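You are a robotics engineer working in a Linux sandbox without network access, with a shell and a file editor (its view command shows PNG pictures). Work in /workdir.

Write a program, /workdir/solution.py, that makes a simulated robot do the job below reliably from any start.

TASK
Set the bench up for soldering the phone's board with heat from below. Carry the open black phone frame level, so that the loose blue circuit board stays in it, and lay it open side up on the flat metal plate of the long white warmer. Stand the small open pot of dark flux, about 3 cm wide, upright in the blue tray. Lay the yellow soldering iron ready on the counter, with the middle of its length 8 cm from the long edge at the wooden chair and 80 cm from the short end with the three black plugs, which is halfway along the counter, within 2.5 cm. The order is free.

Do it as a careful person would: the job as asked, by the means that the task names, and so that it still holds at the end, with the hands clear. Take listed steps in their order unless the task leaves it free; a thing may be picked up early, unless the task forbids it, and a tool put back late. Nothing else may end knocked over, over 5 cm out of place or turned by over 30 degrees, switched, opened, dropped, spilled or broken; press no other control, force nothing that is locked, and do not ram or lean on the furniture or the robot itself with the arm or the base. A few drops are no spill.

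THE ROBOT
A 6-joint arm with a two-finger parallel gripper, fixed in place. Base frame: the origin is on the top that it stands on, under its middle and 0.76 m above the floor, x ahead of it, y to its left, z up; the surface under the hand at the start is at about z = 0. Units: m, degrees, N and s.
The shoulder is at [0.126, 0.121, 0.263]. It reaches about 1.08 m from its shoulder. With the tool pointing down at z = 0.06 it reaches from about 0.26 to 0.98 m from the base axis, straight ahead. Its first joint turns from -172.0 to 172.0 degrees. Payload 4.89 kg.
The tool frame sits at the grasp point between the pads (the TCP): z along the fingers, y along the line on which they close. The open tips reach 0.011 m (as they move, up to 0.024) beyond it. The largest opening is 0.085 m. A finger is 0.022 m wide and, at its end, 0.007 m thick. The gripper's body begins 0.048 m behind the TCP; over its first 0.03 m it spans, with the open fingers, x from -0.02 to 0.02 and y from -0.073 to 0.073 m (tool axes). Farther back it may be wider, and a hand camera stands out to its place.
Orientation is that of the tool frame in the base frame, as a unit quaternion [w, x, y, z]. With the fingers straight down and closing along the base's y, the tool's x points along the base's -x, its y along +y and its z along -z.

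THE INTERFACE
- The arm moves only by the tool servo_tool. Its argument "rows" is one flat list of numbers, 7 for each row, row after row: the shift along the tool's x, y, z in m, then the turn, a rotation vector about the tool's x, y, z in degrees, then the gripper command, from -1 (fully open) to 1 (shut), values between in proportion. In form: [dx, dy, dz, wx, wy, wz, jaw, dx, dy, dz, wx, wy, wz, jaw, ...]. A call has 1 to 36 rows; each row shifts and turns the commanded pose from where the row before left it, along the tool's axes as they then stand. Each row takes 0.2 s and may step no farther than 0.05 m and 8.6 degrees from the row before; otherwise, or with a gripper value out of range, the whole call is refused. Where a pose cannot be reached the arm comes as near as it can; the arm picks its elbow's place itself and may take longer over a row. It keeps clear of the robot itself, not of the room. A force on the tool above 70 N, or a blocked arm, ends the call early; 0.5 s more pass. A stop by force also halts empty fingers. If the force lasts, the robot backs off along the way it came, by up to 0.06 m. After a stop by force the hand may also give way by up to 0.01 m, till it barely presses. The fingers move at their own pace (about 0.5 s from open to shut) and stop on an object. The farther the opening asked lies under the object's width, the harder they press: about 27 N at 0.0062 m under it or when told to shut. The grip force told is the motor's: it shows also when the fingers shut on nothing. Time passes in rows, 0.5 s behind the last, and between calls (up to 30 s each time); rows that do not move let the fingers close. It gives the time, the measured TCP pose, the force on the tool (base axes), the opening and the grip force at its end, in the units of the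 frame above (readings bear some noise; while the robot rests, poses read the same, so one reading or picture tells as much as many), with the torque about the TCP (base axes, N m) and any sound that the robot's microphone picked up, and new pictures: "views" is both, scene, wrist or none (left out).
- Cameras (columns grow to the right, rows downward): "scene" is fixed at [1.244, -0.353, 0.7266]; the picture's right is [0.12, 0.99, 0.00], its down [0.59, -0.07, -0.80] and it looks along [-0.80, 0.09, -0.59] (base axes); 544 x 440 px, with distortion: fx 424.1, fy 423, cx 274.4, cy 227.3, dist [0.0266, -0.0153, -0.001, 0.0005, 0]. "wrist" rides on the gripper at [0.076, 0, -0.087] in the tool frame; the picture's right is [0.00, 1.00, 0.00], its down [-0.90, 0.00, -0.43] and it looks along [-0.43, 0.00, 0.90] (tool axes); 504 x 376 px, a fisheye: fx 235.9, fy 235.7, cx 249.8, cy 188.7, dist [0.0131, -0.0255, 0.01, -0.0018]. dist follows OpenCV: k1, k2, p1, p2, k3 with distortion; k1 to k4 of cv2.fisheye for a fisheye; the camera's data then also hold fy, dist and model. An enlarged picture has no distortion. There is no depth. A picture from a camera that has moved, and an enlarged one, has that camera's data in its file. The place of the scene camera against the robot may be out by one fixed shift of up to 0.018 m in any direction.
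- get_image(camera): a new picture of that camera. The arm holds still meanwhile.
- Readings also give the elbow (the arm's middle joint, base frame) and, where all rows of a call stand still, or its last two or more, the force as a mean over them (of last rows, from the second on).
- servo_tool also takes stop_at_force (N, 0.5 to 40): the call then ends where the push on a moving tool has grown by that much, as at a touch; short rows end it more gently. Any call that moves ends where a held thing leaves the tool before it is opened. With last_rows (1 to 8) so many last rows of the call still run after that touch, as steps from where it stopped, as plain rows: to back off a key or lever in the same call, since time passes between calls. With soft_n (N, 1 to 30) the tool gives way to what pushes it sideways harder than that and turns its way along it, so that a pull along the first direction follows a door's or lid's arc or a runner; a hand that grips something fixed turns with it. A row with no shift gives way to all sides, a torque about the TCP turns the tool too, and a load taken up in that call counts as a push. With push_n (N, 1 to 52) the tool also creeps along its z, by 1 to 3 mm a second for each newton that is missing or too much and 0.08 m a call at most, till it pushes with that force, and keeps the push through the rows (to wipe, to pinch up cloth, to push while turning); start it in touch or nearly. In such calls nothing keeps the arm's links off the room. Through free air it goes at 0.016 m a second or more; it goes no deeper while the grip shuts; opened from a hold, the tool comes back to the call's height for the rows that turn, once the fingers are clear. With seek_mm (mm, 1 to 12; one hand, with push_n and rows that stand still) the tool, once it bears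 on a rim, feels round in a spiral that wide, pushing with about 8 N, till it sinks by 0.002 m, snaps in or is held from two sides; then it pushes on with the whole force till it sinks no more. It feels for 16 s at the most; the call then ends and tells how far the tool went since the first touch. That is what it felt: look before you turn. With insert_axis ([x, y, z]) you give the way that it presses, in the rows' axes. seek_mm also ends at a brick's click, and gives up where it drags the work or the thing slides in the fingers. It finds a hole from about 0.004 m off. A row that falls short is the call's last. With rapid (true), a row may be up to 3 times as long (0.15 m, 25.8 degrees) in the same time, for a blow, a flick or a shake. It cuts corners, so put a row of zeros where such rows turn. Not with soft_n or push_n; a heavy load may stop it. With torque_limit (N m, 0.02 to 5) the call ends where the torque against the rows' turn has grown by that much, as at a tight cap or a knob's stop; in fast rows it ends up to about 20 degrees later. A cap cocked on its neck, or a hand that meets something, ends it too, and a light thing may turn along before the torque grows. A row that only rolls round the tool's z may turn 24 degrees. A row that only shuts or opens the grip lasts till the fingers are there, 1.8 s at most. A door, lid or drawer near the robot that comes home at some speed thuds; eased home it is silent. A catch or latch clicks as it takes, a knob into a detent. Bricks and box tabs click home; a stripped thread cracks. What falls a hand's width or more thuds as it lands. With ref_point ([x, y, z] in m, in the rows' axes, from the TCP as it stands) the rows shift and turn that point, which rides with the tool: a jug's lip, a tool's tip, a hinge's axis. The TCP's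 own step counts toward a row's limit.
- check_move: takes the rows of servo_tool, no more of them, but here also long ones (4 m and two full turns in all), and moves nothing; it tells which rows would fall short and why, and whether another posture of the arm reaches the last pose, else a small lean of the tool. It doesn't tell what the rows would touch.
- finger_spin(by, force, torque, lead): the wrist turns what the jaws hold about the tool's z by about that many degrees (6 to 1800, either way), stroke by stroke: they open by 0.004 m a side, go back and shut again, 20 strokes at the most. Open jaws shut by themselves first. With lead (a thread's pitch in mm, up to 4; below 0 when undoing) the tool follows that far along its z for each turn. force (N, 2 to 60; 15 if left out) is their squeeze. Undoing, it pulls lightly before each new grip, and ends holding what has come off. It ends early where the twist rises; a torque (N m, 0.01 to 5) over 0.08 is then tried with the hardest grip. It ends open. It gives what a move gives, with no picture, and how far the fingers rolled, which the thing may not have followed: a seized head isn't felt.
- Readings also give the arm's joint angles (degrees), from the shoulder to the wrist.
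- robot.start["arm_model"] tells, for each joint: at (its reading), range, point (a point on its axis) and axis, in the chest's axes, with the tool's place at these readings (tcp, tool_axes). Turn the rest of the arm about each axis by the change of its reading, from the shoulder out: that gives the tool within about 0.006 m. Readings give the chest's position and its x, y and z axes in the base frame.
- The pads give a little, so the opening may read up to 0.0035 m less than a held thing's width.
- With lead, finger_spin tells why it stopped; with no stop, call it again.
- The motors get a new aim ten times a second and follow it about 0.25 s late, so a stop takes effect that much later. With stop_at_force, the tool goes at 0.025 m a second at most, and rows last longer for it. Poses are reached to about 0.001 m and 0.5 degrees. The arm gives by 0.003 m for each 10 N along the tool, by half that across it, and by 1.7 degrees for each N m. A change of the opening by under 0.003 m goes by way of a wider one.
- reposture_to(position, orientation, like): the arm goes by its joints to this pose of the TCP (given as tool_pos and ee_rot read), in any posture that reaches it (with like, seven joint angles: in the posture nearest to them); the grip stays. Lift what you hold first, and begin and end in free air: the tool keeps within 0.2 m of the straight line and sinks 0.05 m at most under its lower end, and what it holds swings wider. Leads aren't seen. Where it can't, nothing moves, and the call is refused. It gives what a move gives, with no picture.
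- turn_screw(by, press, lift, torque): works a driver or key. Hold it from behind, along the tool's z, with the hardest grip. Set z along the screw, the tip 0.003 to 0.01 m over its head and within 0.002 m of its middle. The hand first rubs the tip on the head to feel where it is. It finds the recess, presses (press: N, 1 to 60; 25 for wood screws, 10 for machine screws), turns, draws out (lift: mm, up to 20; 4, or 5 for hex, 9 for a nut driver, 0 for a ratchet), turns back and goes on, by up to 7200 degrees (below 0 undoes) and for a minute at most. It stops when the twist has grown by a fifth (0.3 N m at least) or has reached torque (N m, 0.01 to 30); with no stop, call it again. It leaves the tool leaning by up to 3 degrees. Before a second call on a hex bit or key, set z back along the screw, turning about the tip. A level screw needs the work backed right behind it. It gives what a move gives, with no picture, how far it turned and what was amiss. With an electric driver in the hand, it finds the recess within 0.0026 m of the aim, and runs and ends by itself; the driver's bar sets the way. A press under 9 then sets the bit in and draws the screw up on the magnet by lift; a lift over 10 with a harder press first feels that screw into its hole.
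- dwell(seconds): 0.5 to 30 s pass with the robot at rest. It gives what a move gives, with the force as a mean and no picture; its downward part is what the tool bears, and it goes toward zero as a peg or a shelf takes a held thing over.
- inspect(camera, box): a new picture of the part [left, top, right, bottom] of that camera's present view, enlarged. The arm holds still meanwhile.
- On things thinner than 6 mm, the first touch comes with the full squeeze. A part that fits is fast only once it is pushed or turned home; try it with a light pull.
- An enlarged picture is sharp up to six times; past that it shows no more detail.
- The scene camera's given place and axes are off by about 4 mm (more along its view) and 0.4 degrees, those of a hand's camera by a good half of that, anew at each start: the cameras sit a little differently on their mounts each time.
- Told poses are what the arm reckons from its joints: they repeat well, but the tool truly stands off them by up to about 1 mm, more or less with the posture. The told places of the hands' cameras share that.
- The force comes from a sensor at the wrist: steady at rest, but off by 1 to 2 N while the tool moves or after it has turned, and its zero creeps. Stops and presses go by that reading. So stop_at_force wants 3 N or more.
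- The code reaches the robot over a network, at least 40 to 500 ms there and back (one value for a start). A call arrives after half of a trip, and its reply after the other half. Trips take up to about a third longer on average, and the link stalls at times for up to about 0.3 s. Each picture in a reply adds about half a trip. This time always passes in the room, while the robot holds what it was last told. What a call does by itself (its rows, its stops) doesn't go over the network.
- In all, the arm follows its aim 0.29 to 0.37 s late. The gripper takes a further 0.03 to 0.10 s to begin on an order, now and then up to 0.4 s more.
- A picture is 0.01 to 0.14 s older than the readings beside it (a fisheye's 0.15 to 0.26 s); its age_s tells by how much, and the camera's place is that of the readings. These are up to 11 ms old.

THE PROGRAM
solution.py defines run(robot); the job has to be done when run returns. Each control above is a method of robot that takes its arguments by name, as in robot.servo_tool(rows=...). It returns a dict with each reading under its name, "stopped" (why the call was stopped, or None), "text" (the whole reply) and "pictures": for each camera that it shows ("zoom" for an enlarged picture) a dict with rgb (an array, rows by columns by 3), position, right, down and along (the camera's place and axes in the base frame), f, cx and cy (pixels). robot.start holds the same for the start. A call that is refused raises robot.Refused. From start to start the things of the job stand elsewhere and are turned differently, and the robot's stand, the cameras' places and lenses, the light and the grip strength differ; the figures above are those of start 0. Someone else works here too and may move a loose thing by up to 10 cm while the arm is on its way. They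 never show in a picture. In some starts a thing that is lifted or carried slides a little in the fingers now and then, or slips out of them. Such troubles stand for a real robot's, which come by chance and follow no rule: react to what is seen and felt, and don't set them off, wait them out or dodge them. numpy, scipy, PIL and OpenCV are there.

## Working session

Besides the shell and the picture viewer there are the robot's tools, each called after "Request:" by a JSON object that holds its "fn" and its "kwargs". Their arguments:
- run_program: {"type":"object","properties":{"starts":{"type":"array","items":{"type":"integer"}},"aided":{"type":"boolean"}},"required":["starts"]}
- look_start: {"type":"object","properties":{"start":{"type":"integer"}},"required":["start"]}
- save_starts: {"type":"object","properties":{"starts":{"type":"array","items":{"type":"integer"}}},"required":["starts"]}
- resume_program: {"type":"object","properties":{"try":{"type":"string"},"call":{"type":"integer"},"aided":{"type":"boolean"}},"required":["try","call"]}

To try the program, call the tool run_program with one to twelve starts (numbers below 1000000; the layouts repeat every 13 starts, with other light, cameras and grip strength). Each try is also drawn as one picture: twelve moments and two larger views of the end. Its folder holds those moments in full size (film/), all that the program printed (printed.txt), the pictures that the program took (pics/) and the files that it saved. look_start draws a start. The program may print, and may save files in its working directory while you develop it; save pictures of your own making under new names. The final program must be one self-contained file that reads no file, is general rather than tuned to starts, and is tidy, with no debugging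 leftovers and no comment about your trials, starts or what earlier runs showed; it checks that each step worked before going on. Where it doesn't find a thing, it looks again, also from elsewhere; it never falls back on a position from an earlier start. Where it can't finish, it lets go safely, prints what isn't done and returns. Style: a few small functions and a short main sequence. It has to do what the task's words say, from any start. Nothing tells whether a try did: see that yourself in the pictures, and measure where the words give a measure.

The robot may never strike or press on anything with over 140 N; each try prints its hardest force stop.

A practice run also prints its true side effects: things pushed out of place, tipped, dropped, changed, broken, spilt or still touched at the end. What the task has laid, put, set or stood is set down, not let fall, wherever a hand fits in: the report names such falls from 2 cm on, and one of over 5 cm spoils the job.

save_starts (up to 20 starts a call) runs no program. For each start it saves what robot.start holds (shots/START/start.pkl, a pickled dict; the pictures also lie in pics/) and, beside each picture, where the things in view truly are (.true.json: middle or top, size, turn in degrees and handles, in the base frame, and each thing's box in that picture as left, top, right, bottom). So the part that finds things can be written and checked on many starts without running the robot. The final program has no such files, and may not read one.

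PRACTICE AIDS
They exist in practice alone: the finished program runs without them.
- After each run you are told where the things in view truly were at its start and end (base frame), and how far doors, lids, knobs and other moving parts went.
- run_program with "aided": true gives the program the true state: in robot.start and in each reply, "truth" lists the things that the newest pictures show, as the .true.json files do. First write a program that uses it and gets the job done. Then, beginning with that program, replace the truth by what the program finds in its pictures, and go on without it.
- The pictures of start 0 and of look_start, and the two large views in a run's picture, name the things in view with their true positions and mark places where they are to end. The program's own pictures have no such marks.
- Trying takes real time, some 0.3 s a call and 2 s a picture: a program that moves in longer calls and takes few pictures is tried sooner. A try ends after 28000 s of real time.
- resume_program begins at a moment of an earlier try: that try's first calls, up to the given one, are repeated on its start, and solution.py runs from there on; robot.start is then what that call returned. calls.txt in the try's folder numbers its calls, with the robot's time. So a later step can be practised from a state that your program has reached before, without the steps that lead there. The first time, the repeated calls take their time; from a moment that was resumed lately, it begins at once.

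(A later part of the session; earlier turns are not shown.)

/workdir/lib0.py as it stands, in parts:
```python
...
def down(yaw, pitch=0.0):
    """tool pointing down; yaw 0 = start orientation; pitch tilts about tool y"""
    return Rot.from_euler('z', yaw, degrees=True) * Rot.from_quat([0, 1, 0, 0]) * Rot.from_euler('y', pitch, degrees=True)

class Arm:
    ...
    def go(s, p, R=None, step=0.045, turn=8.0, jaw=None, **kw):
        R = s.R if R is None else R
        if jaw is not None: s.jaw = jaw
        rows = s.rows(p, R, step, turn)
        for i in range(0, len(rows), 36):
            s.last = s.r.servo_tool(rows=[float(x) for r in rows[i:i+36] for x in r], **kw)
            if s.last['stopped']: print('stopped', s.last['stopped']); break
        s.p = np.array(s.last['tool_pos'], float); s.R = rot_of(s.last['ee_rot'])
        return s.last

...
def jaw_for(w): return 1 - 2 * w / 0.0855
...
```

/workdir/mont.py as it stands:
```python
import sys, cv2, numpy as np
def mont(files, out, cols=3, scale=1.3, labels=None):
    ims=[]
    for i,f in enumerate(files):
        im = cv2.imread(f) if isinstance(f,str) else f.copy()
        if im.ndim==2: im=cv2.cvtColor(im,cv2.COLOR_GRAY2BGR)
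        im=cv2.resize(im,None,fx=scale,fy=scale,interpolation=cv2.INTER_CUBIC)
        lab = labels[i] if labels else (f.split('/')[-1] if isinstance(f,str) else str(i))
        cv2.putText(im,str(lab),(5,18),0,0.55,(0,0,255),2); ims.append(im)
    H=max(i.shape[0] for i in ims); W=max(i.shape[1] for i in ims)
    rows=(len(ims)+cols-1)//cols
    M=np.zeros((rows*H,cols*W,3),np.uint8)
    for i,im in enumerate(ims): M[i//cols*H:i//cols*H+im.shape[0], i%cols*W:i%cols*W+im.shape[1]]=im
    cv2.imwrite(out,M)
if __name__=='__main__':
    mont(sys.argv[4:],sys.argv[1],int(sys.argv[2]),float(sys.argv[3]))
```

Request:
{"fn": "resume_program", "kwargs": {"try": "003_start0", "call": 14, "aided": true}}

```text
start 0: the program ran to its end; ended at 66 s after 19 calls; force stops 0; side effects: none; picture: runs/006_start0/film.png
truly, at the start (base frame, m): phone frame middle [0.368, -0.488, 0.003], turned 43.0 degrees; warming plate top [0.683, 0.064, 0.066], turned 45.0 degrees; small flux pot middle [0.192, -0.75, 0.024], turned -86.0 degrees; blue parts tray top [0.745, -0.135, 0.003], turned 145.0 degrees; yellow soldering iron middle [0.365, -0.366, 0.011], turned -104.0 degrees; repair counter top [0.304, -0.488, 0.0], turned 45.0 degrees; warmer key middle [0.612, -0.043, 0.056], slid to -0.0 (shut 0.0, open 0.002); white wipes box middle [0.516, -0.089, 0.009], turned 23.0 degrees; steel pry rod middle [0.564, -0.132, 0.003], turned 27.0 degrees; white wall charger middle [0.5, -0.179, 0.011], turned 30.0 degrees; striped tape roll middle [0.455, -0.132, 0.009], turned 45.0 degrees; bath start key middle [0.427, 0.058, 0.072], slid to -0.0 (shut 0.0, open 0.002); battery charger middle [0.439, -0.036, 0.012], turned 45.0 degrees; bath lid middle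 [0.488, 0.149, 0.103], turned to -0.0 degrees (shut 0.0, open 100.0); screen warmer middle [0.66, 0.04, 0.033], turned 45.0 degrees; black back cover middle [0.493, -0.251, 0.003], turned 7.0 degrees
truly, at the end (base frame, m): phone frame middle [0.369, -0.489, 0.003], turned 44.0 degrees; warming plate top [0.683, 0.064, 0.066], turned 45.0 degrees; small flux pot middle [0.192, -0.75, 0.024], turned -86.0 degrees; blue parts tray top [0.745, -0.135, 0.003], turned 145.0 degrees; yellow soldering iron middle [0.356, -0.359, 0.011], turned -124.0 degrees; repair counter top [0.304, -0.488, 0.0], turned 45.0 degrees; blue circuit board middle [0.356, -0.497, 0.004], turned 42.0 degrees; tiny port board middle [0.313, -0.474, 0.001], turned 45.0 degrees; burnt flux crumb middle [0.311, -0.431, 0.001], turned 60.0 degrees; black speaker module middle [0.245, -0.483, 0.002], turned 58.0 degrees; burnt brown sponge middle [0.24, -0.439, 0.01]; green charging board middle [0.22, -0.484, 0.001], turned 77.0 degrees; yellow cord middle [0.249, -0.659, 0.007]; brass wool middle [0.21, -0.409, 0.025], turned 47.0 degrees; grey iron stand middle [0.198, -0.401, 0.039], turned 47.0 degrees; silver precision screwdriver middle [0.29, -0.304, 0.005], turned 63.0 degrees
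truly, parts that move: warmer key slides from 0 (shut) to 2 (open) mm: -0 at the start, -0 to -0 on the way, -0 at the end; bath start key slides from 0 (shut) to 2 (open) mm: -0 at the start, -0 to -0 on the way, -0 at the end; bath lid turns from 0 (shut) to 100 (open) degrees: -0 at the start, -0 to -0 on the way, -0 at the end
0 0 [0.0, 0.007]
      blue circuit board [0.356, -0.496, 0.004] 41.0 0 [0.003, 0.005]
shut 0.008 35.3 [0.3923, -0.5165, 0.0271] [-0.001, 0.931, 0.364, 0.001] F [0.29, -0.34, 0.46] T [0.12, 0.08, 0.01] w 0.0132 15.5 
      phone frame [0.37, -0.49, 0.003] 44.0 0 [0.0, 0.007]
      blue circuit board [0.356, -0.496, 0.004] 41.0 0 [0.003, 0.005]
shut 0.0 36.7 [0.3923, -0.5166, 0.0269] [-0.001, 0.931, 0.364, 0.001] F [0.21, -0.3, 1.9] T [0.18, 0.1, 0.02] w 0.0132 26.9 
      phone frame [0.37, -0.49, 0.003] 44.0 0 [0.0, 0.007]
      blue circuit board [0.356, -0.496, 0.004] 41.0 0 [0.003, 0.005]
up 38.7 [0.3921, -0.5161, 0.0305] [-0.002, 0.93, 0.368, 0.001] F [0.3, -0.3, 0.3] T [0.07, 0.03, -0.01] w 0.0127 26.7 
      phone frame [0.37, -0.49, 0.005] 44.0 2 [0.0, 0.01]
      blue circuit board [0.355, -0.496, 0.005] 42.0 2 [0.003, 0.007]
stopped stopped in row 3: the held thing left the tool; the commanded pose is now the measured one
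up 39.9 [0.3923, -0.5164, 0.0316] [-0.001, 0.93, 0.368, 0.001] F [0.3, -0.7, 0.8] T [0.1, 0.03, 0.0] w 0.0 9.1 stopped in row 3: the held thing left the tool; the commande
      phone frame [0.369, -0.489, 0.003] 44.0 0 [0.0, 0.007]
      blue circuit board [0.356, -0.497, 0.004] 42.0 0 [0.003, 0.005]
up 42.8 [0.3922, -0.5164, 0.0614] [0.002, 0.93, 0.368, -0.001] F [0.0, 0.0, -0.8] T [-0.01, 0.0, 0.0] w 0.0 9.5 
      phone frame [0.369, -0.489, 0.003] 44.0 0 [0.0, 0.007]
      blue circuit board [0.356, -0.497, 0.004] 42.0 0 [0.003, 0.005]
dwell 49.0 [0.3922, -0.5163, 0.0614] [0.002, 0.93, 0.368, -0.001] F [0.17, -0.23, -0.51] T [0.03, 0.04, 0.01] w 0.0 9.2 
      phone frame [0.369, -0.489, 0.003] 44.0 0 [0.0, 0.007]
      blue circuit board [0.356, -0.497, 0.004] 42.0 0 [0.003, 0.005]
dwell 54.7 [0.3922, -0.5163, 0.0614] [0.002, 0.93, 0.368, -0.001] F [0.16, -0.26, -0.33] T [0.02, 0.0, 0.0] w 0.0 9.6 
      phone frame [0.369, -0.489, 0.003] 44.0 0 [0.0, 0.007]
      blue circuit board [0.356, -0.497, 0.004] 42.0 0 [0.003, 0.005]
dwell 60.4 [0.3922, -0.5163, 0.0614] [0.002, 0.93, 0.368, -0.001] F [-0.05, -0.09, -0.29] T [0.01, 0.0, 0.01] w 0.0 9.5 
      phone frame [0.369, -0.489, 0.003] 44.0 0 [0.0, 0.007]
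      blue circuit board [0.356, -0.497, 0.004] 42.0 0 [0.003, 0.005]
dwell 66.1 [0.3923, -0.5163, 0.0614] [0.002, 0.93, 0.368, -0.001] F [-0.1, -0.08, -0.21] T [-0.02, 0.01, 0.02] w 0.0 8.9 
      phone frame [0.369, -0.489, 0.003] 44.0 0 [0.0, 0.007]
      blue circuit board [0.356, -0.497, 0.004] 42.0 0 [0.003, 0.005]
```

```bash
cd /workdir; d=$(ls -d runs/* | tail -1); cat $d/printed.txt;  python3 mont.py tmp/a.png 2 1.5 $(ls $d/pics/*zoom.png | tail -4)
```

```text
over 24.6 [0.3915, -0.5176, 0.1204] [0.001, 0.931, 0.364, -0.002] F [0.1, 0.2, -0.1] T [-0.05, 0.02, -0.01] w 0.0199 0.0 
      phone frame [0.368, -0.488, 0.003] 43.0 0 [0.0, 0.007]
      blue circuit board [0.353, -0.493, 0.004] 41.0 0 [0.003, 0.005]
low 25.9 [0.3914, -0.5154, 0.0445] [-0.001, 0.93, 0.368, -0.001] F [-0.3, 0.4, -0.1] T [-0.08, -0.03, 0.0] w 0.0199 0.1 
      phone frame [0.368, -0.488, 0.003] 43.0 0 [0.0, 0.007]
      blue circuit board [0.353, -0.493, 0.004] 41.0 0 [0.003, 0.005]
low 26.9 [0.3921, -0.5164, 0.0343] [0.001, 0.93, 0.368, 0.002] F [-0.3, 0.0, 0.4] T [-0.02, -0.04, -0.01] w 0.0199 0.1 
      phone frame [0.368, -0.488, 0.003] 43.0 0 [0.0, 0.007]
      blue circuit board [0.353, -0.493, 0.004] 41.0 0 [0.003, 0.005]
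stopped stopped in row 11: the force on the tool changed by as much as was asked; the commanded pose now lies on the row's line, as far along as the tool got
touch 29.9 [0.3922, -0.5165, 0.0266] [0.001, 0.931, 0.364, 0.002] F [-0.2, 0.4, 0.1] T [0.0, 0.01, 0.02] w 0.0199 0.2 stopped in row 11: the force on the tool changed by as much 
      phone frame [0.368, -0.488, 0.003] 43.0 0 [0.0, 0.007]
      blue circuit board [0.353, -0.494, 0.004] 41.0 0 [0.003, 0.005]
shut 0.016 31.9 [0.3923, -0.5165, 0.0268] [0.001, 0.931, 0.364, 0.002] F [0.01, 0.23, 0.03] T [0.02, 0.04, 0.01] w 0.0161 0.1 
      phone frame [0.369, -0.489, 0.003] 43.0 0 [0.0, 0.007]
      blue circuit board [0.355, -0.495, 0.004] 41.0 0 [0.003, 0.005]
shut 0.012 33.7 [0.3923, -0.5165, 0.0269] [0.001, 0.931, 0.364, 0.002] F [0.04, -0.25, 0.09] T [0.09, 0.02, 0.02] w 0.0132 5.0 
      phone frame [0.37, -0.49, 0.003] 44.0 0 [0.0, 0.007]
      blue circuit board [0.356, -0.496, 0.004] 41.0 0 [0.003, 0.005]
shut 0.008 35.3 [0.3923, -0.5165, 0.0271] [-0.001, 0.931, 0.364, 0.001] F [0.29, -0.34, 0.46] T [0.12, 0.08, 0.01] w 0.0132 15.5 
      phone frame [0.37, -0.49, 0.003] 44.0 0 [0.0, 0.007]
      blue circuit board [0.356, -0.496, 0.004] 41.0 0 [0.003, 0.005]
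shut 0.0 36.7 [0.3923, -0.5166, 0.0269] [-0.001, 0.931, 0.364, 0.001] F [0.21, -0.3, 1.9] T [0.18, 0.1, 0.02] w 0.0132 26.9 
      phone frame [0.37, -0.49, 0.003] 44.0 0 [0.0, 0.007]
      blue circuit board [0.356, -0.496, 0.004] 41.0 0 [0.003, 0.005]
up 38.7 [0.3921, -0.5161, 0.0305] [-0.002, 0.93, 0.368, 0.001] F [0.3, -0.3, 0.3] T [0.07, 0.03, -0.01] w 0.0127 26.7 
      phone frame [0.37, -0.49, 0.005] 44.0 2 [0.0, 0.01]
      blue circuit board [0.355, -0.496, 0.005] 42.0 2 [0.003, 0.007]
stopped stopped in row 3: the held thing left the tool; the commanded pose is now the measured one
up 39.9 [0.3923, -0.5164, 0.0316] [-0.001, 0.93, 0.368, 0.001] F [0.3, -0.7, 0.8] T [0.1, 0.03, 0.0] w 0.0 9.1 stopped in row 3: the held thing left the tool; the commande
      phone frame [0.369, -0.489, 0.003] 44.0 0 [0.0, 0.007]
      blue circuit board [0.356, -0.497, 0.004] 42.0 0 [0.003, 0.005]
up 42.8 [0.3922, -0.5164, 0.0614] [0.002, 0.93, 0.368, -0.001] F [0.0, 0.0, -0.8] T [-0.01, 0.0, 0.0] w 0.0 9.5 
      phone frame [0.369, -0.489, 0.003] 44.0 0 [0.0, 0.007]
      blue circuit board [0.356, -0.497, 0.004] 42.0 0 [0.003, 0.005]
dwell 49.0 [0.3922, -0.5163, 0.0614] [0.002, 0.93, 0.368, -0.001] F [0.17, -0.23, -0.51] T [0.03, 0.04, 0.01] w 0.0 9.2 
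      phone frame [0.369, -0.489, 0.003] 44.0 0 [0.0, 0.007]
      blue circuit board [0.356, -0.497, 0.004] 42.0 0 [0.003, 0.005]
dwell 54.7 [0.3922, -0.5163, 0.0614] [0.002, 0.93, 0.368, -0.001] F [0.16, -0.26, -0.33] T [0.02, 0.0, 0.0] w 0.0 9.6 
      phone frame [0.369, -0.489, 0.003] 44.0 0 [0.0, 0.007]
      blue circuit board [0.356, -0.497, 0.004] 42.0 0 [0.003, 0.005]
dwell 60.4 [0.3922, -0.5163, 0.0614] [0.002, 0.93, 0.368, -0.001] F [-0.05, -0.09, -0.29] T [0.01, 0.0, 0.01] w 0.0 9.5 
      phone frame [0.369, -0.489, 0.003] 44.0 0 [0.0, 0.007]
      blue circuit board [0.356, -0.497, 0.004] 42.0 0 [0.003, 0.005]
dwell 66.1 [0.3923, -0.5163, 0.0614] [0.002, 0.93, 0.368, -0.001] F [-0.1, -0.08, -0.21] T [-0.02, 0.01, 0.02] w 0.0 8.9 
      phone frame [0.369, -0.489, 0.003] 44.0 0 [0.0, 0.007]
      blue circuit board [0.356, -0.497, 0.004] 42.0 0 [0.003, 0.005]
```

View /workdir/tmp/a.png

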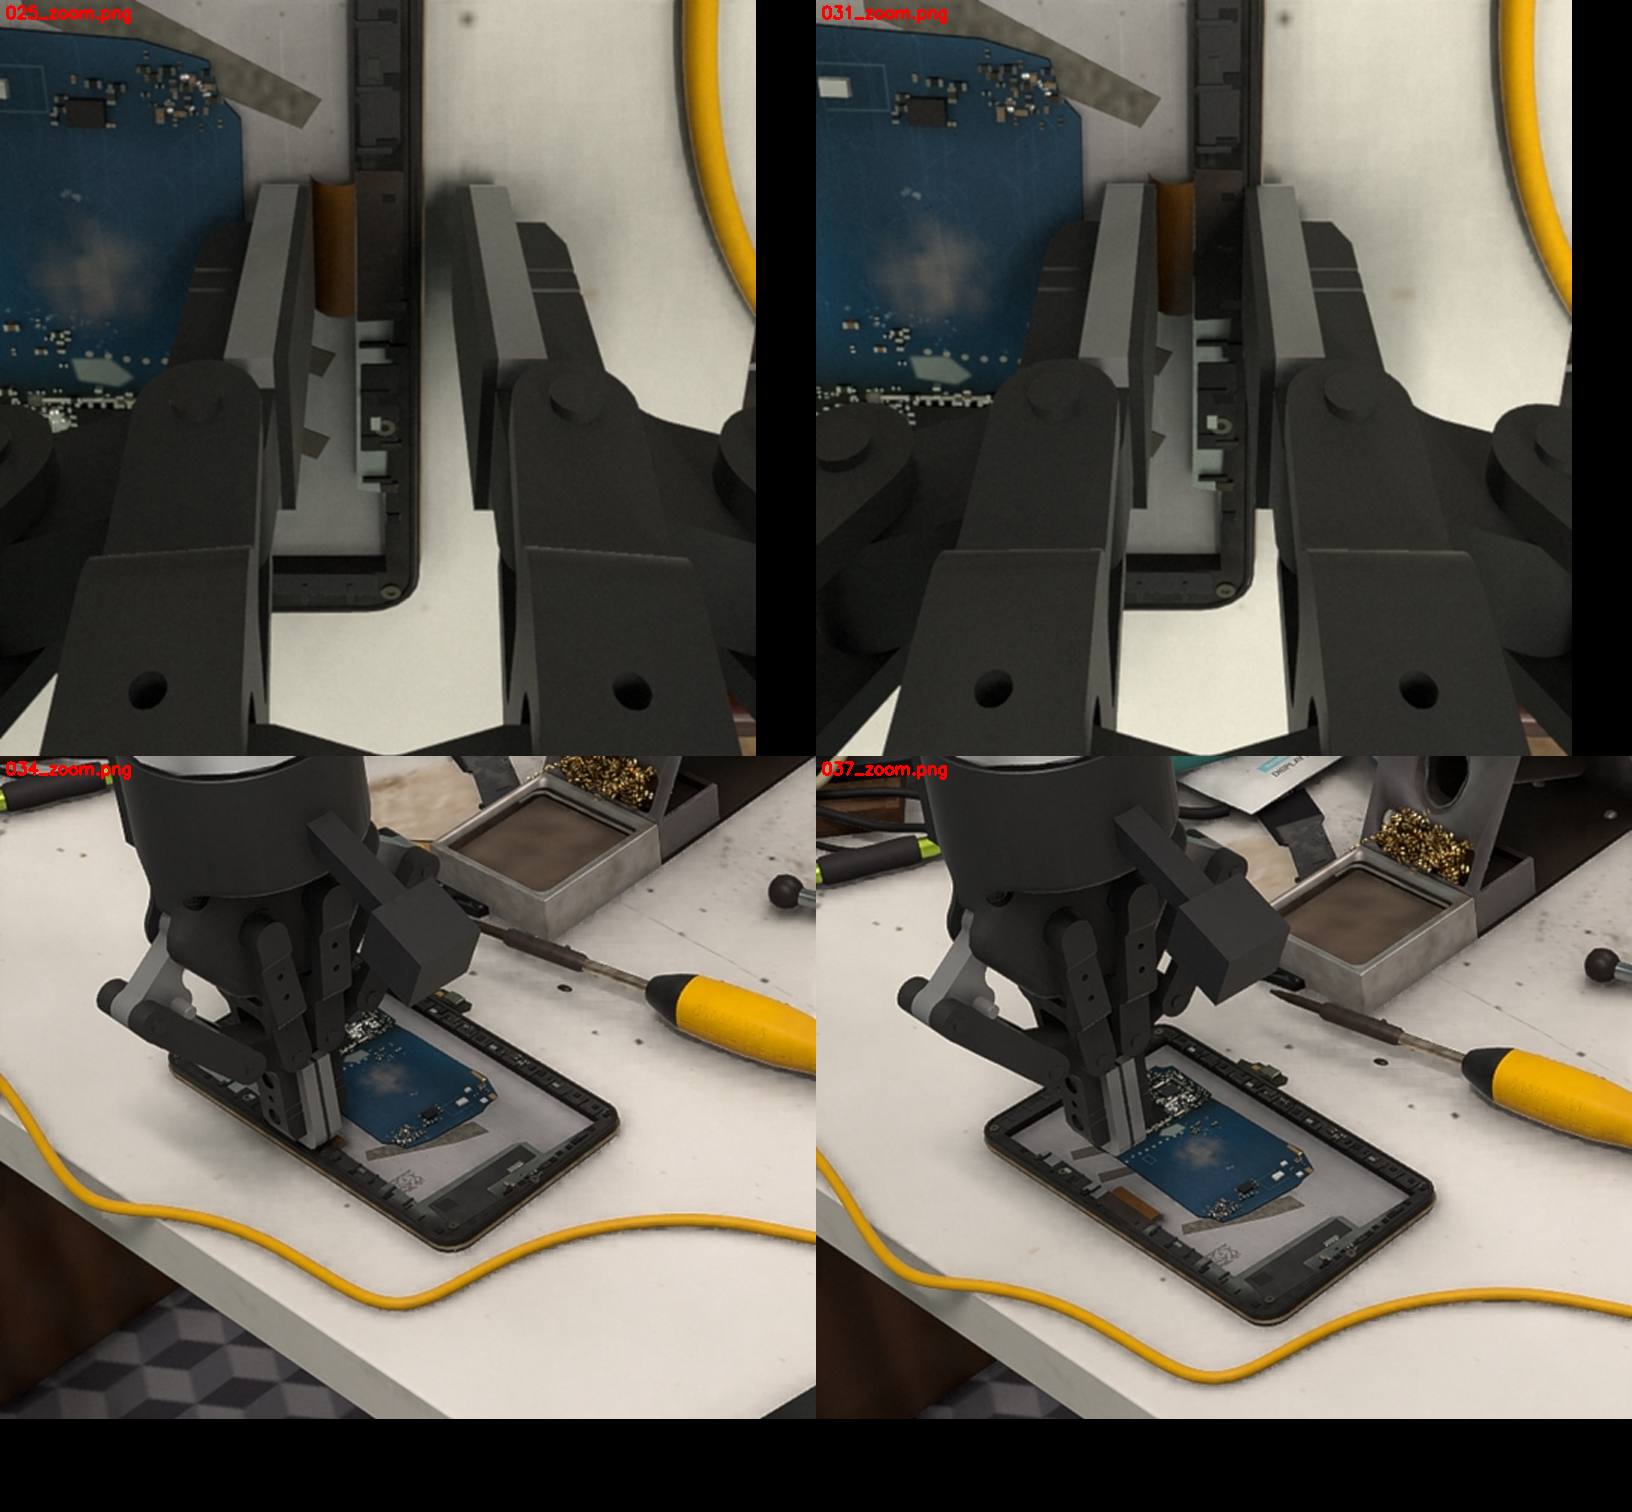

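```bash
cd /workdir; cat >> lib0.py <<'EOF'
def truth(r, name):
    for t in r.get('truth', []):
        if t['name'] == name: return t
def frame_axes(r):
    t = truth(r, 'phone frame'); y = np.radians(t['yaw'])
    return np.array([t['centre'][0], t['centre'][1], 0]), np.array([np.cos(y), np.sin(y), 0]), np.array([-np.sin(y), np.cos(y), 0]), t['yaw']
def short(tag, r):
    f = truth(r, 'phone frame'); b = truth(r, 'blue circuit board')
    s = ''
    if f and b:
        c, e1, e2, y = frame_axes(r); d = np.array(b['centre']) - c
        s = f"frame {f['centre']} yaw {f['yaw']} tilt {f['tilt']} {f['foot_top_z']} board {d @ e1:.3f} {d @ e2:.3f} {b['yaw'] - f['yaw']}"
    print(f"{tag:8s} z {r['tool_pos'][2]:.4f} F {r.get('mean force', r['contact_force'])} w {r['width']} {r['finger_force']} {s} {(r['stopped'] or '')[17:45]}")
EOF
sed -i "s/if s.last\['stopped'\]: print('stopped', s.last\['stopped'\]); break/if s.last['stopped']: break/" lib0.py
cat lib0.py > solution.py; cat >> solution.py <<'EOF'

def run(robot):
    a = Arm(robot)
    a.go(np.array([0.368, -0.488, 0.1]), down(43 - 180), views='wrist')
    def hold(w, n=3):
        a.jaw = jaw_for(w)
        a.last = robot.servo_tool(rows=[0, 0, 0, 0, 0, 0, a.jaw] * n)
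        return a.last
    def trial(tag, d1, d2, w0, w1):
        print('==', tag)
        c, e1, e2, y = frame_axes(a.last)
        R = down(y - 180); g = c + d1 * e1 + d2 * e2
        a.go(g + 0.05 * Z, R, jaw=jaw_for(w0))
        a.go(g + 0.034 * Z, R)
        short('touch', a.go(g + 0.015 * Z, R, step=0.001, stop_at_force=4))
        z0 = a.p[2]
        for w in w1: short('shut', hold(w))
        robot.inspect(camera='wrist', box=[150, 150, 350, 350])
        for dz in (0.003, 0.004, 0.005):
            r = a.go(a.p + dz * Z, R, step=0.001); short('up', r)
            if r['stopped']: break
        else:
            short('dwell', robot.dwell(seconds=5))
            robot.inspect(camera='scene', box=[140, 210, 230, 300])
            short('dwell', robot.dwell(seconds=10))
            short('down', a.go([a.p[0], a.p[1], z0], R, step=0.002))
        a.go(a.p, jaw=jaw_for(w0))
        short('clear', a.go(a.p + 0.04 * Z, R, views='wrist'))
    trial('near +', 0.024, -0.038, 0.018, [0.012, 0.0])
    trial('near -', -0.026, -0.038, 0.018, [0.012, 0.0])
    trial('far', 0.047, 0.039, 0.018, [0.010, 0.0])
    trial('inside', 0.043, 0.0, 0.045, [0.052, 0.058, 0.064, 0.075])
EOF
```

```text
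(no output)
```

Request:
{"fn": "resume_program", "kwargs": {"try": "003_start0", "call": 14, "aided": true}}

```text
start 0: the program ran to its end; ended at 170 s after 63 calls; force stops 0; side effects: none; picture: runs/007_start0/film.png
truly, at the start (base frame, m): phone frame middle [0.368, -0.488, 0.003], turned 43.0 degrees; warming plate top [0.683, 0.064, 0.066], turned 45.0 degrees; small flux pot middle [0.192, -0.75, 0.024], turned -86.0 degrees; blue parts tray top [0.745, -0.135, 0.003], turned 145.0 degrees; yellow soldering iron middle [0.365, -0.366, 0.011], turned -104.0 degrees; repair counter top [0.304, -0.488, 0.0], turned 45.0 degrees; warmer key middle [0.612, -0.043, 0.056], slid to -0.0 (shut 0.0, open 0.002); white wipes box middle [0.516, -0.089, 0.009], turned 23.0 degrees; steel pry rod middle [0.564, -0.132, 0.003], turned 27.0 degrees; white wall charger middle [0.5, -0.179, 0.011], turned 30.0 degrees; striped tape roll middle [0.455, -0.132, 0.009], turned 45.0 degrees; bath start key middle [0.427, 0.058, 0.072], slid to -0.0 (shut 0.0, open 0.002); battery charger middle [0.439, -0.036, 0.012], turned 45.0 degrees; bath lid middle [0.488, 0.149, 0.103], turned to -0.0 degrees (shut 0.0, open 100.0); screen warmer middle [0.66, 0.04, 0.033], turned 45.0 degrees; black back cover middle [0.493, -0.251, 0.003], turned 7.0 degrees
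truly, at the end (base frame, m): phone frame middle [0.369, -0.489, 0.003], turned 43.0 degrees; warming plate top [0.683, 0.064, 0.066], turned 45.0 degrees; small flux pot middle [0.192, -0.75, 0.024], turned -86.0 degrees; blue parts tray top [0.745, -0.135, 0.003], turned 145.0 degrees; yellow soldering iron middle [0.356, -0.359, 0.011], turned -124.0 degrees; blue circuit board middle [0.356, -0.495, 0.004], turned 42.0 degrees; tiny port board middle [0.312, -0.472, 0.001], turned 43.0 degrees; burnt brown sponge middle [0.24, -0.439, 0.01]; silver precision screwdriver middle [0.29, -0.304, 0.005], turned 63.0 degrees; brass wool middle [0.21, -0.409, 0.025], turned 47.0 degrees; burnt flux crumb middle [0.238, -0.565, 0.001], turned 45.0 degrees; grey iron stand middle [0.198, -0.401, 0.039], turned 47.0 degrees; teal phone middle [0.593, -0.373, 0.004], turned 35.0 degrees; metal shield plate middle [0.512, -0.264, 0.005], turned 7.0 degrees; glass screen guard middle [0.497, -0.256, 0.001], turned -16.0 degrees; black back cover middle [0.493, -0.251, 0.003], turned 7.0 degrees
truly, parts that move: warmer key slides from 0 (shut) to 2 (open) mm: -0 at the start, -0 to -0 on the way, -0 at the end; bath start key slides from 0 (shut) to 2 (open) mm: -0 at the start, -0 to -0 on the way, -0 at the end; bath lid turns from 0 (shut) to 100 (open) degrees: -0 at the start, -0 to -0 on the way, -0 at the end
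 board -0.014 0.004 -1.0 
up       z 0.0334 F [-0.3, -0.2, -1.6] w 0.0067 26.4 frame [0.368, -0.486, 0.01] yaw 43.0 tilt 0 [0.006, 0.013] board -0.014 0.004 -1.0 
up       z 0.0386 F [-0.4, -0.1, -1.6] w 0.0067 27.0 frame [0.368, -0.486, 0.015] yaw 43.0 tilt 0 [0.011, 0.018] board -0.015 0.003 -1.0 
dwell    z 0.0385 F [-0.1, -0.29, -1.5] w 0.0067 26.6 frame [0.368, -0.486, 0.015] yaw 43.0 tilt 0 [0.011, 0.018] board -0.015 0.003 -1.0 
dwell    z 0.0384 F [0.12, -0.3, -1.61] w 0.0067 26.9 frame [0.368, -0.486, 0.014] yaw 43.0 tilt 1 [0.01, 0.018] board -0.015 0.003 -1.0 
down     z 0.0272 F [0.0, -0.3, -1.0] w 0.0067 26.7 frame [0.368, -0.486, 0.004] yaw 43.0 tilt 0 [0.0, 0.007] board -0.015 0.003 -1.0 
clear    z 0.0670 F [-0.5, -0.5, -1.2] w 0.018 0.1 frame [0.369, -0.489, 0.003] yaw 43.0 tilt 0 [0.0, 0.007] board -0.014 0.004 -1.0 
== inside
touch    z 0.0243 F [-0.5, -0.2, 0.8] w 0.0449 0.3 frame [0.369, -0.489, 0.003] yaw 43.0 tilt 0 [0.0, 0.007] board -0.014 0.004 -1.0 : the force on the tool chan
shut     z 0.0243 F [-0.39, -0.01, 0.63] w 0.052 0.0 frame [0.369, -0.489, 0.003] yaw 43.0 tilt 0 [0.0, 0.007] board -0.014 0.004 -1.0 
shut     z 0.0249 F [-0.15, -0.33, 1.82] w 0.058 0.3 frame [0.369, -0.489, 0.003] yaw 43.0 tilt 0 [0.0, 0.007] board -0.014 0.004 -1.0 
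shut     z 0.0239 F [-0.11, 0.46, 1.0] w 0.064 0.1 frame [0.369, -0.489, 0.003] yaw 43.0 tilt 0 [0.0, 0.007] board -0.014 0.004 -1.0 
shut     z 0.0238 F [-0.17, 0.46, 0.56] w 0.0751 0.0 frame [0.369, -0.489, 0.003] yaw 43.0 tilt 0 [0.0, 0.007] board -0.014 0.004 -1.0 
up       z 0.0269 F [-0.5, -0.4, -0.1] w 0.0751 0.2 frame [0.369, -0.489, 0.003] yaw 43.0 tilt 0 [0.0, 0.007] board -0.014 0.004 -1.0 
up       z 0.0307 F [-0.6, 0.4, 0.0] w 0.0751 0.0 frame [0.369, -0.489, 0.003] yaw 43.0 tilt 0 [0.0, 0.007] board -0.014 0.004 -1.0 
up       z 0.0358 F [-0.4, 0.1, 0.7] w 0.0751 0.2 frame [0.369, -0.489, 0.003] yaw 43.0 tilt 0 [0.0, 0.007] board -0.014 0.004 -1.0 
dwell    z 0.0357 F [-0.39, 0.11, 0.29] w 0.0751 0.0 frame [0.369, -0.489, 0.003] yaw 43.0 tilt 0 [0.0, 0.007] board -0.014 0.004 -1.0 
dwell    z 0.0357 F [-0.29, 0.17, 0.21] w 0.0751 0.0 frame [0.369, -0.489, 0.003] yaw 43.0 tilt 0 [0.0, 0.007] board -0.014 0.004 -1.0 
down     z 0.0250 F [-0.2, 0.1, 0.5] w 0.0751 0.0 frame [0.369, -0.489, 0.003] yaw 43.0 tilt 0 [0.0, 0.007] board -0.014 0.004 -1.0 
clear    z 0.0648 F [-0.7, 0.1, 0.1] w 0.0451 0.0 frame [0.369, -0.489, 0.003] yaw 43.0 tilt 0 [0.0, 0.007] board -0.014 0.004 -1.0
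```

```bash
cd /workdir; d=$(ls -d runs/* | tail -1); head -20 $d/printed.txt;  python3 mont.py tmp/a.png 3 1.2 $(ls $d/pics/*zoom.png | tail -n +2)
```

```text
== near +
touch    z 0.0267 F [-0.2, 0.1, 0.7] w 0.018 0.5 frame [0.368, -0.488, 0.003] yaw 43.0 tilt 0 [0.0, 0.007] board -0.014 0.007 -2.0 : the force on the tool chan
shut     z 0.0268 F [-0.04, -0.19, 0.35] w 0.012 0.1 frame [0.37, -0.49, 0.003] yaw 43.0 tilt 0 [0.0, 0.007] board -0.014 0.007 -2.0 
shut     z 0.0270 F [-0.18, -0.46, 0.54] w 0.0072 26.3 frame [0.368, -0.488, 0.003] yaw 44.0 tilt 0 [0.0, 0.007] board -0.015 0.005 -3.0 
up       z 0.0293 F [0.1, -0.1, -1.0] w 0.0072 26.6 frame [0.369, -0.488, 0.005] yaw 43.0 tilt 1 [0.001, 0.009] board -0.014 0.005 -2.0 
up       z 0.0335 F [0.1, 0.0, -0.5] w 0.0072 26.9 frame [0.368, -0.488, 0.01] yaw 44.0 tilt 0 [0.007, 0.014] board -0.015 0.005 -3.0 
up       z 0.0384 F [0.4, -0.5, -0.7] w 0.0072 27.1 frame [0.368, -0.488, 0.015] yaw 44.0 tilt 0 [0.011, 0.018] board -0.015 0.005 -3.0 
dwell    z 0.0385 F [0.36, -0.63, -0.67] w 0.0072 26.5 frame [0.368, -0.488, 0.015] yaw 44.0 tilt 0 [0.011, 0.018] board -0.015 0.005 -3.0 
dwell    z 0.0385 F [0.19, -0.64, -0.6] w 0.0072 26.3 frame [0.368, -0.488, 0.014] yaw 44.0 tilt 1 [0.011, 0.018] board -0.014 0.004 -3.0 
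down     z 0.0273 F [-0.3, 0.0, -0.1] w 0.0072 26.6 frame [0.369, -0.488, 0.004] yaw 43.0 tilt 0 [0.0, 0.007] board -0.014 0.005 -2.0 
clear    z 0.0678 F [0.0, -0.1, 0.2] w 0.018 0.0 frame [0.369, -0.488, 0.003] yaw 43.0 tilt 0 [0.0, 0.007] board -0.014 0.005 -2.0 
== near -
touch    z 0.0266 F [1.3, 0.5, 0.4] w 0.018 0.1 frame [0.369, -0.488, 0.003] yaw 43.0 tilt 0 [0.0, 0.007] board -0.014 0.005 -2.0 : the force on the tool chan
shut     z 0.0268 F [0.91, 0.76, 0.13] w 0.012 0.0 frame [0.37, -0.49, 0.003] yaw 44.0 tilt 0 [0.0, 0.007] board -0.014 0.005 -3.0 
shut     z 0.0268 F [0.79, 0.77, -0.02] w 0.0076 26.7 frame [0.369, -0.489, 0.003] yaw 43.0 tilt 0 [0.0, 0.007] board -0.014 0.005 -1.0 
up       z 0.0291 F [1.0, 0.8, -1.6] w 0.0076 27.2 frame [0.369, -0.489, 0.006] yaw 44.0 tilt 0 [0.002, 0.009] board -0.014 0.005 -2.0 
up       z 0.0334 F [0.3, 0.4, -1.2] w 0.0076 26.9 frame [0.37, -0.489, 0.01] yaw 43.0 tilt 0 [0.006, 0.013] board -0.014 0.005 -2.0 
up       z 0.0384 F [-0.1, 0.3, -1.1] w 0.0076 26.8 frame [0.369, -0.489, 0.015] yaw 44.0 tilt 0 [0.012, 0.019] board -0.014 0.005 -2.0 
dwell    z 0.0383 F [0.28, 0.59, -1.33] w 0.0076 27.1 frame [0.369, -0.489, 0.015] yaw 44.0 tilt 0 [0.012, 0.019] board -0.014 0.005 -2.0 
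dwell    z 0.0383 F [0.31, 0.54, -1.13] w 0.0076 26.8 frame [0.369, -0.489, 0.015] yaw 44.0 tilt 0 [0.011, 0.019] board -0.014 0.005 -2.0 
```

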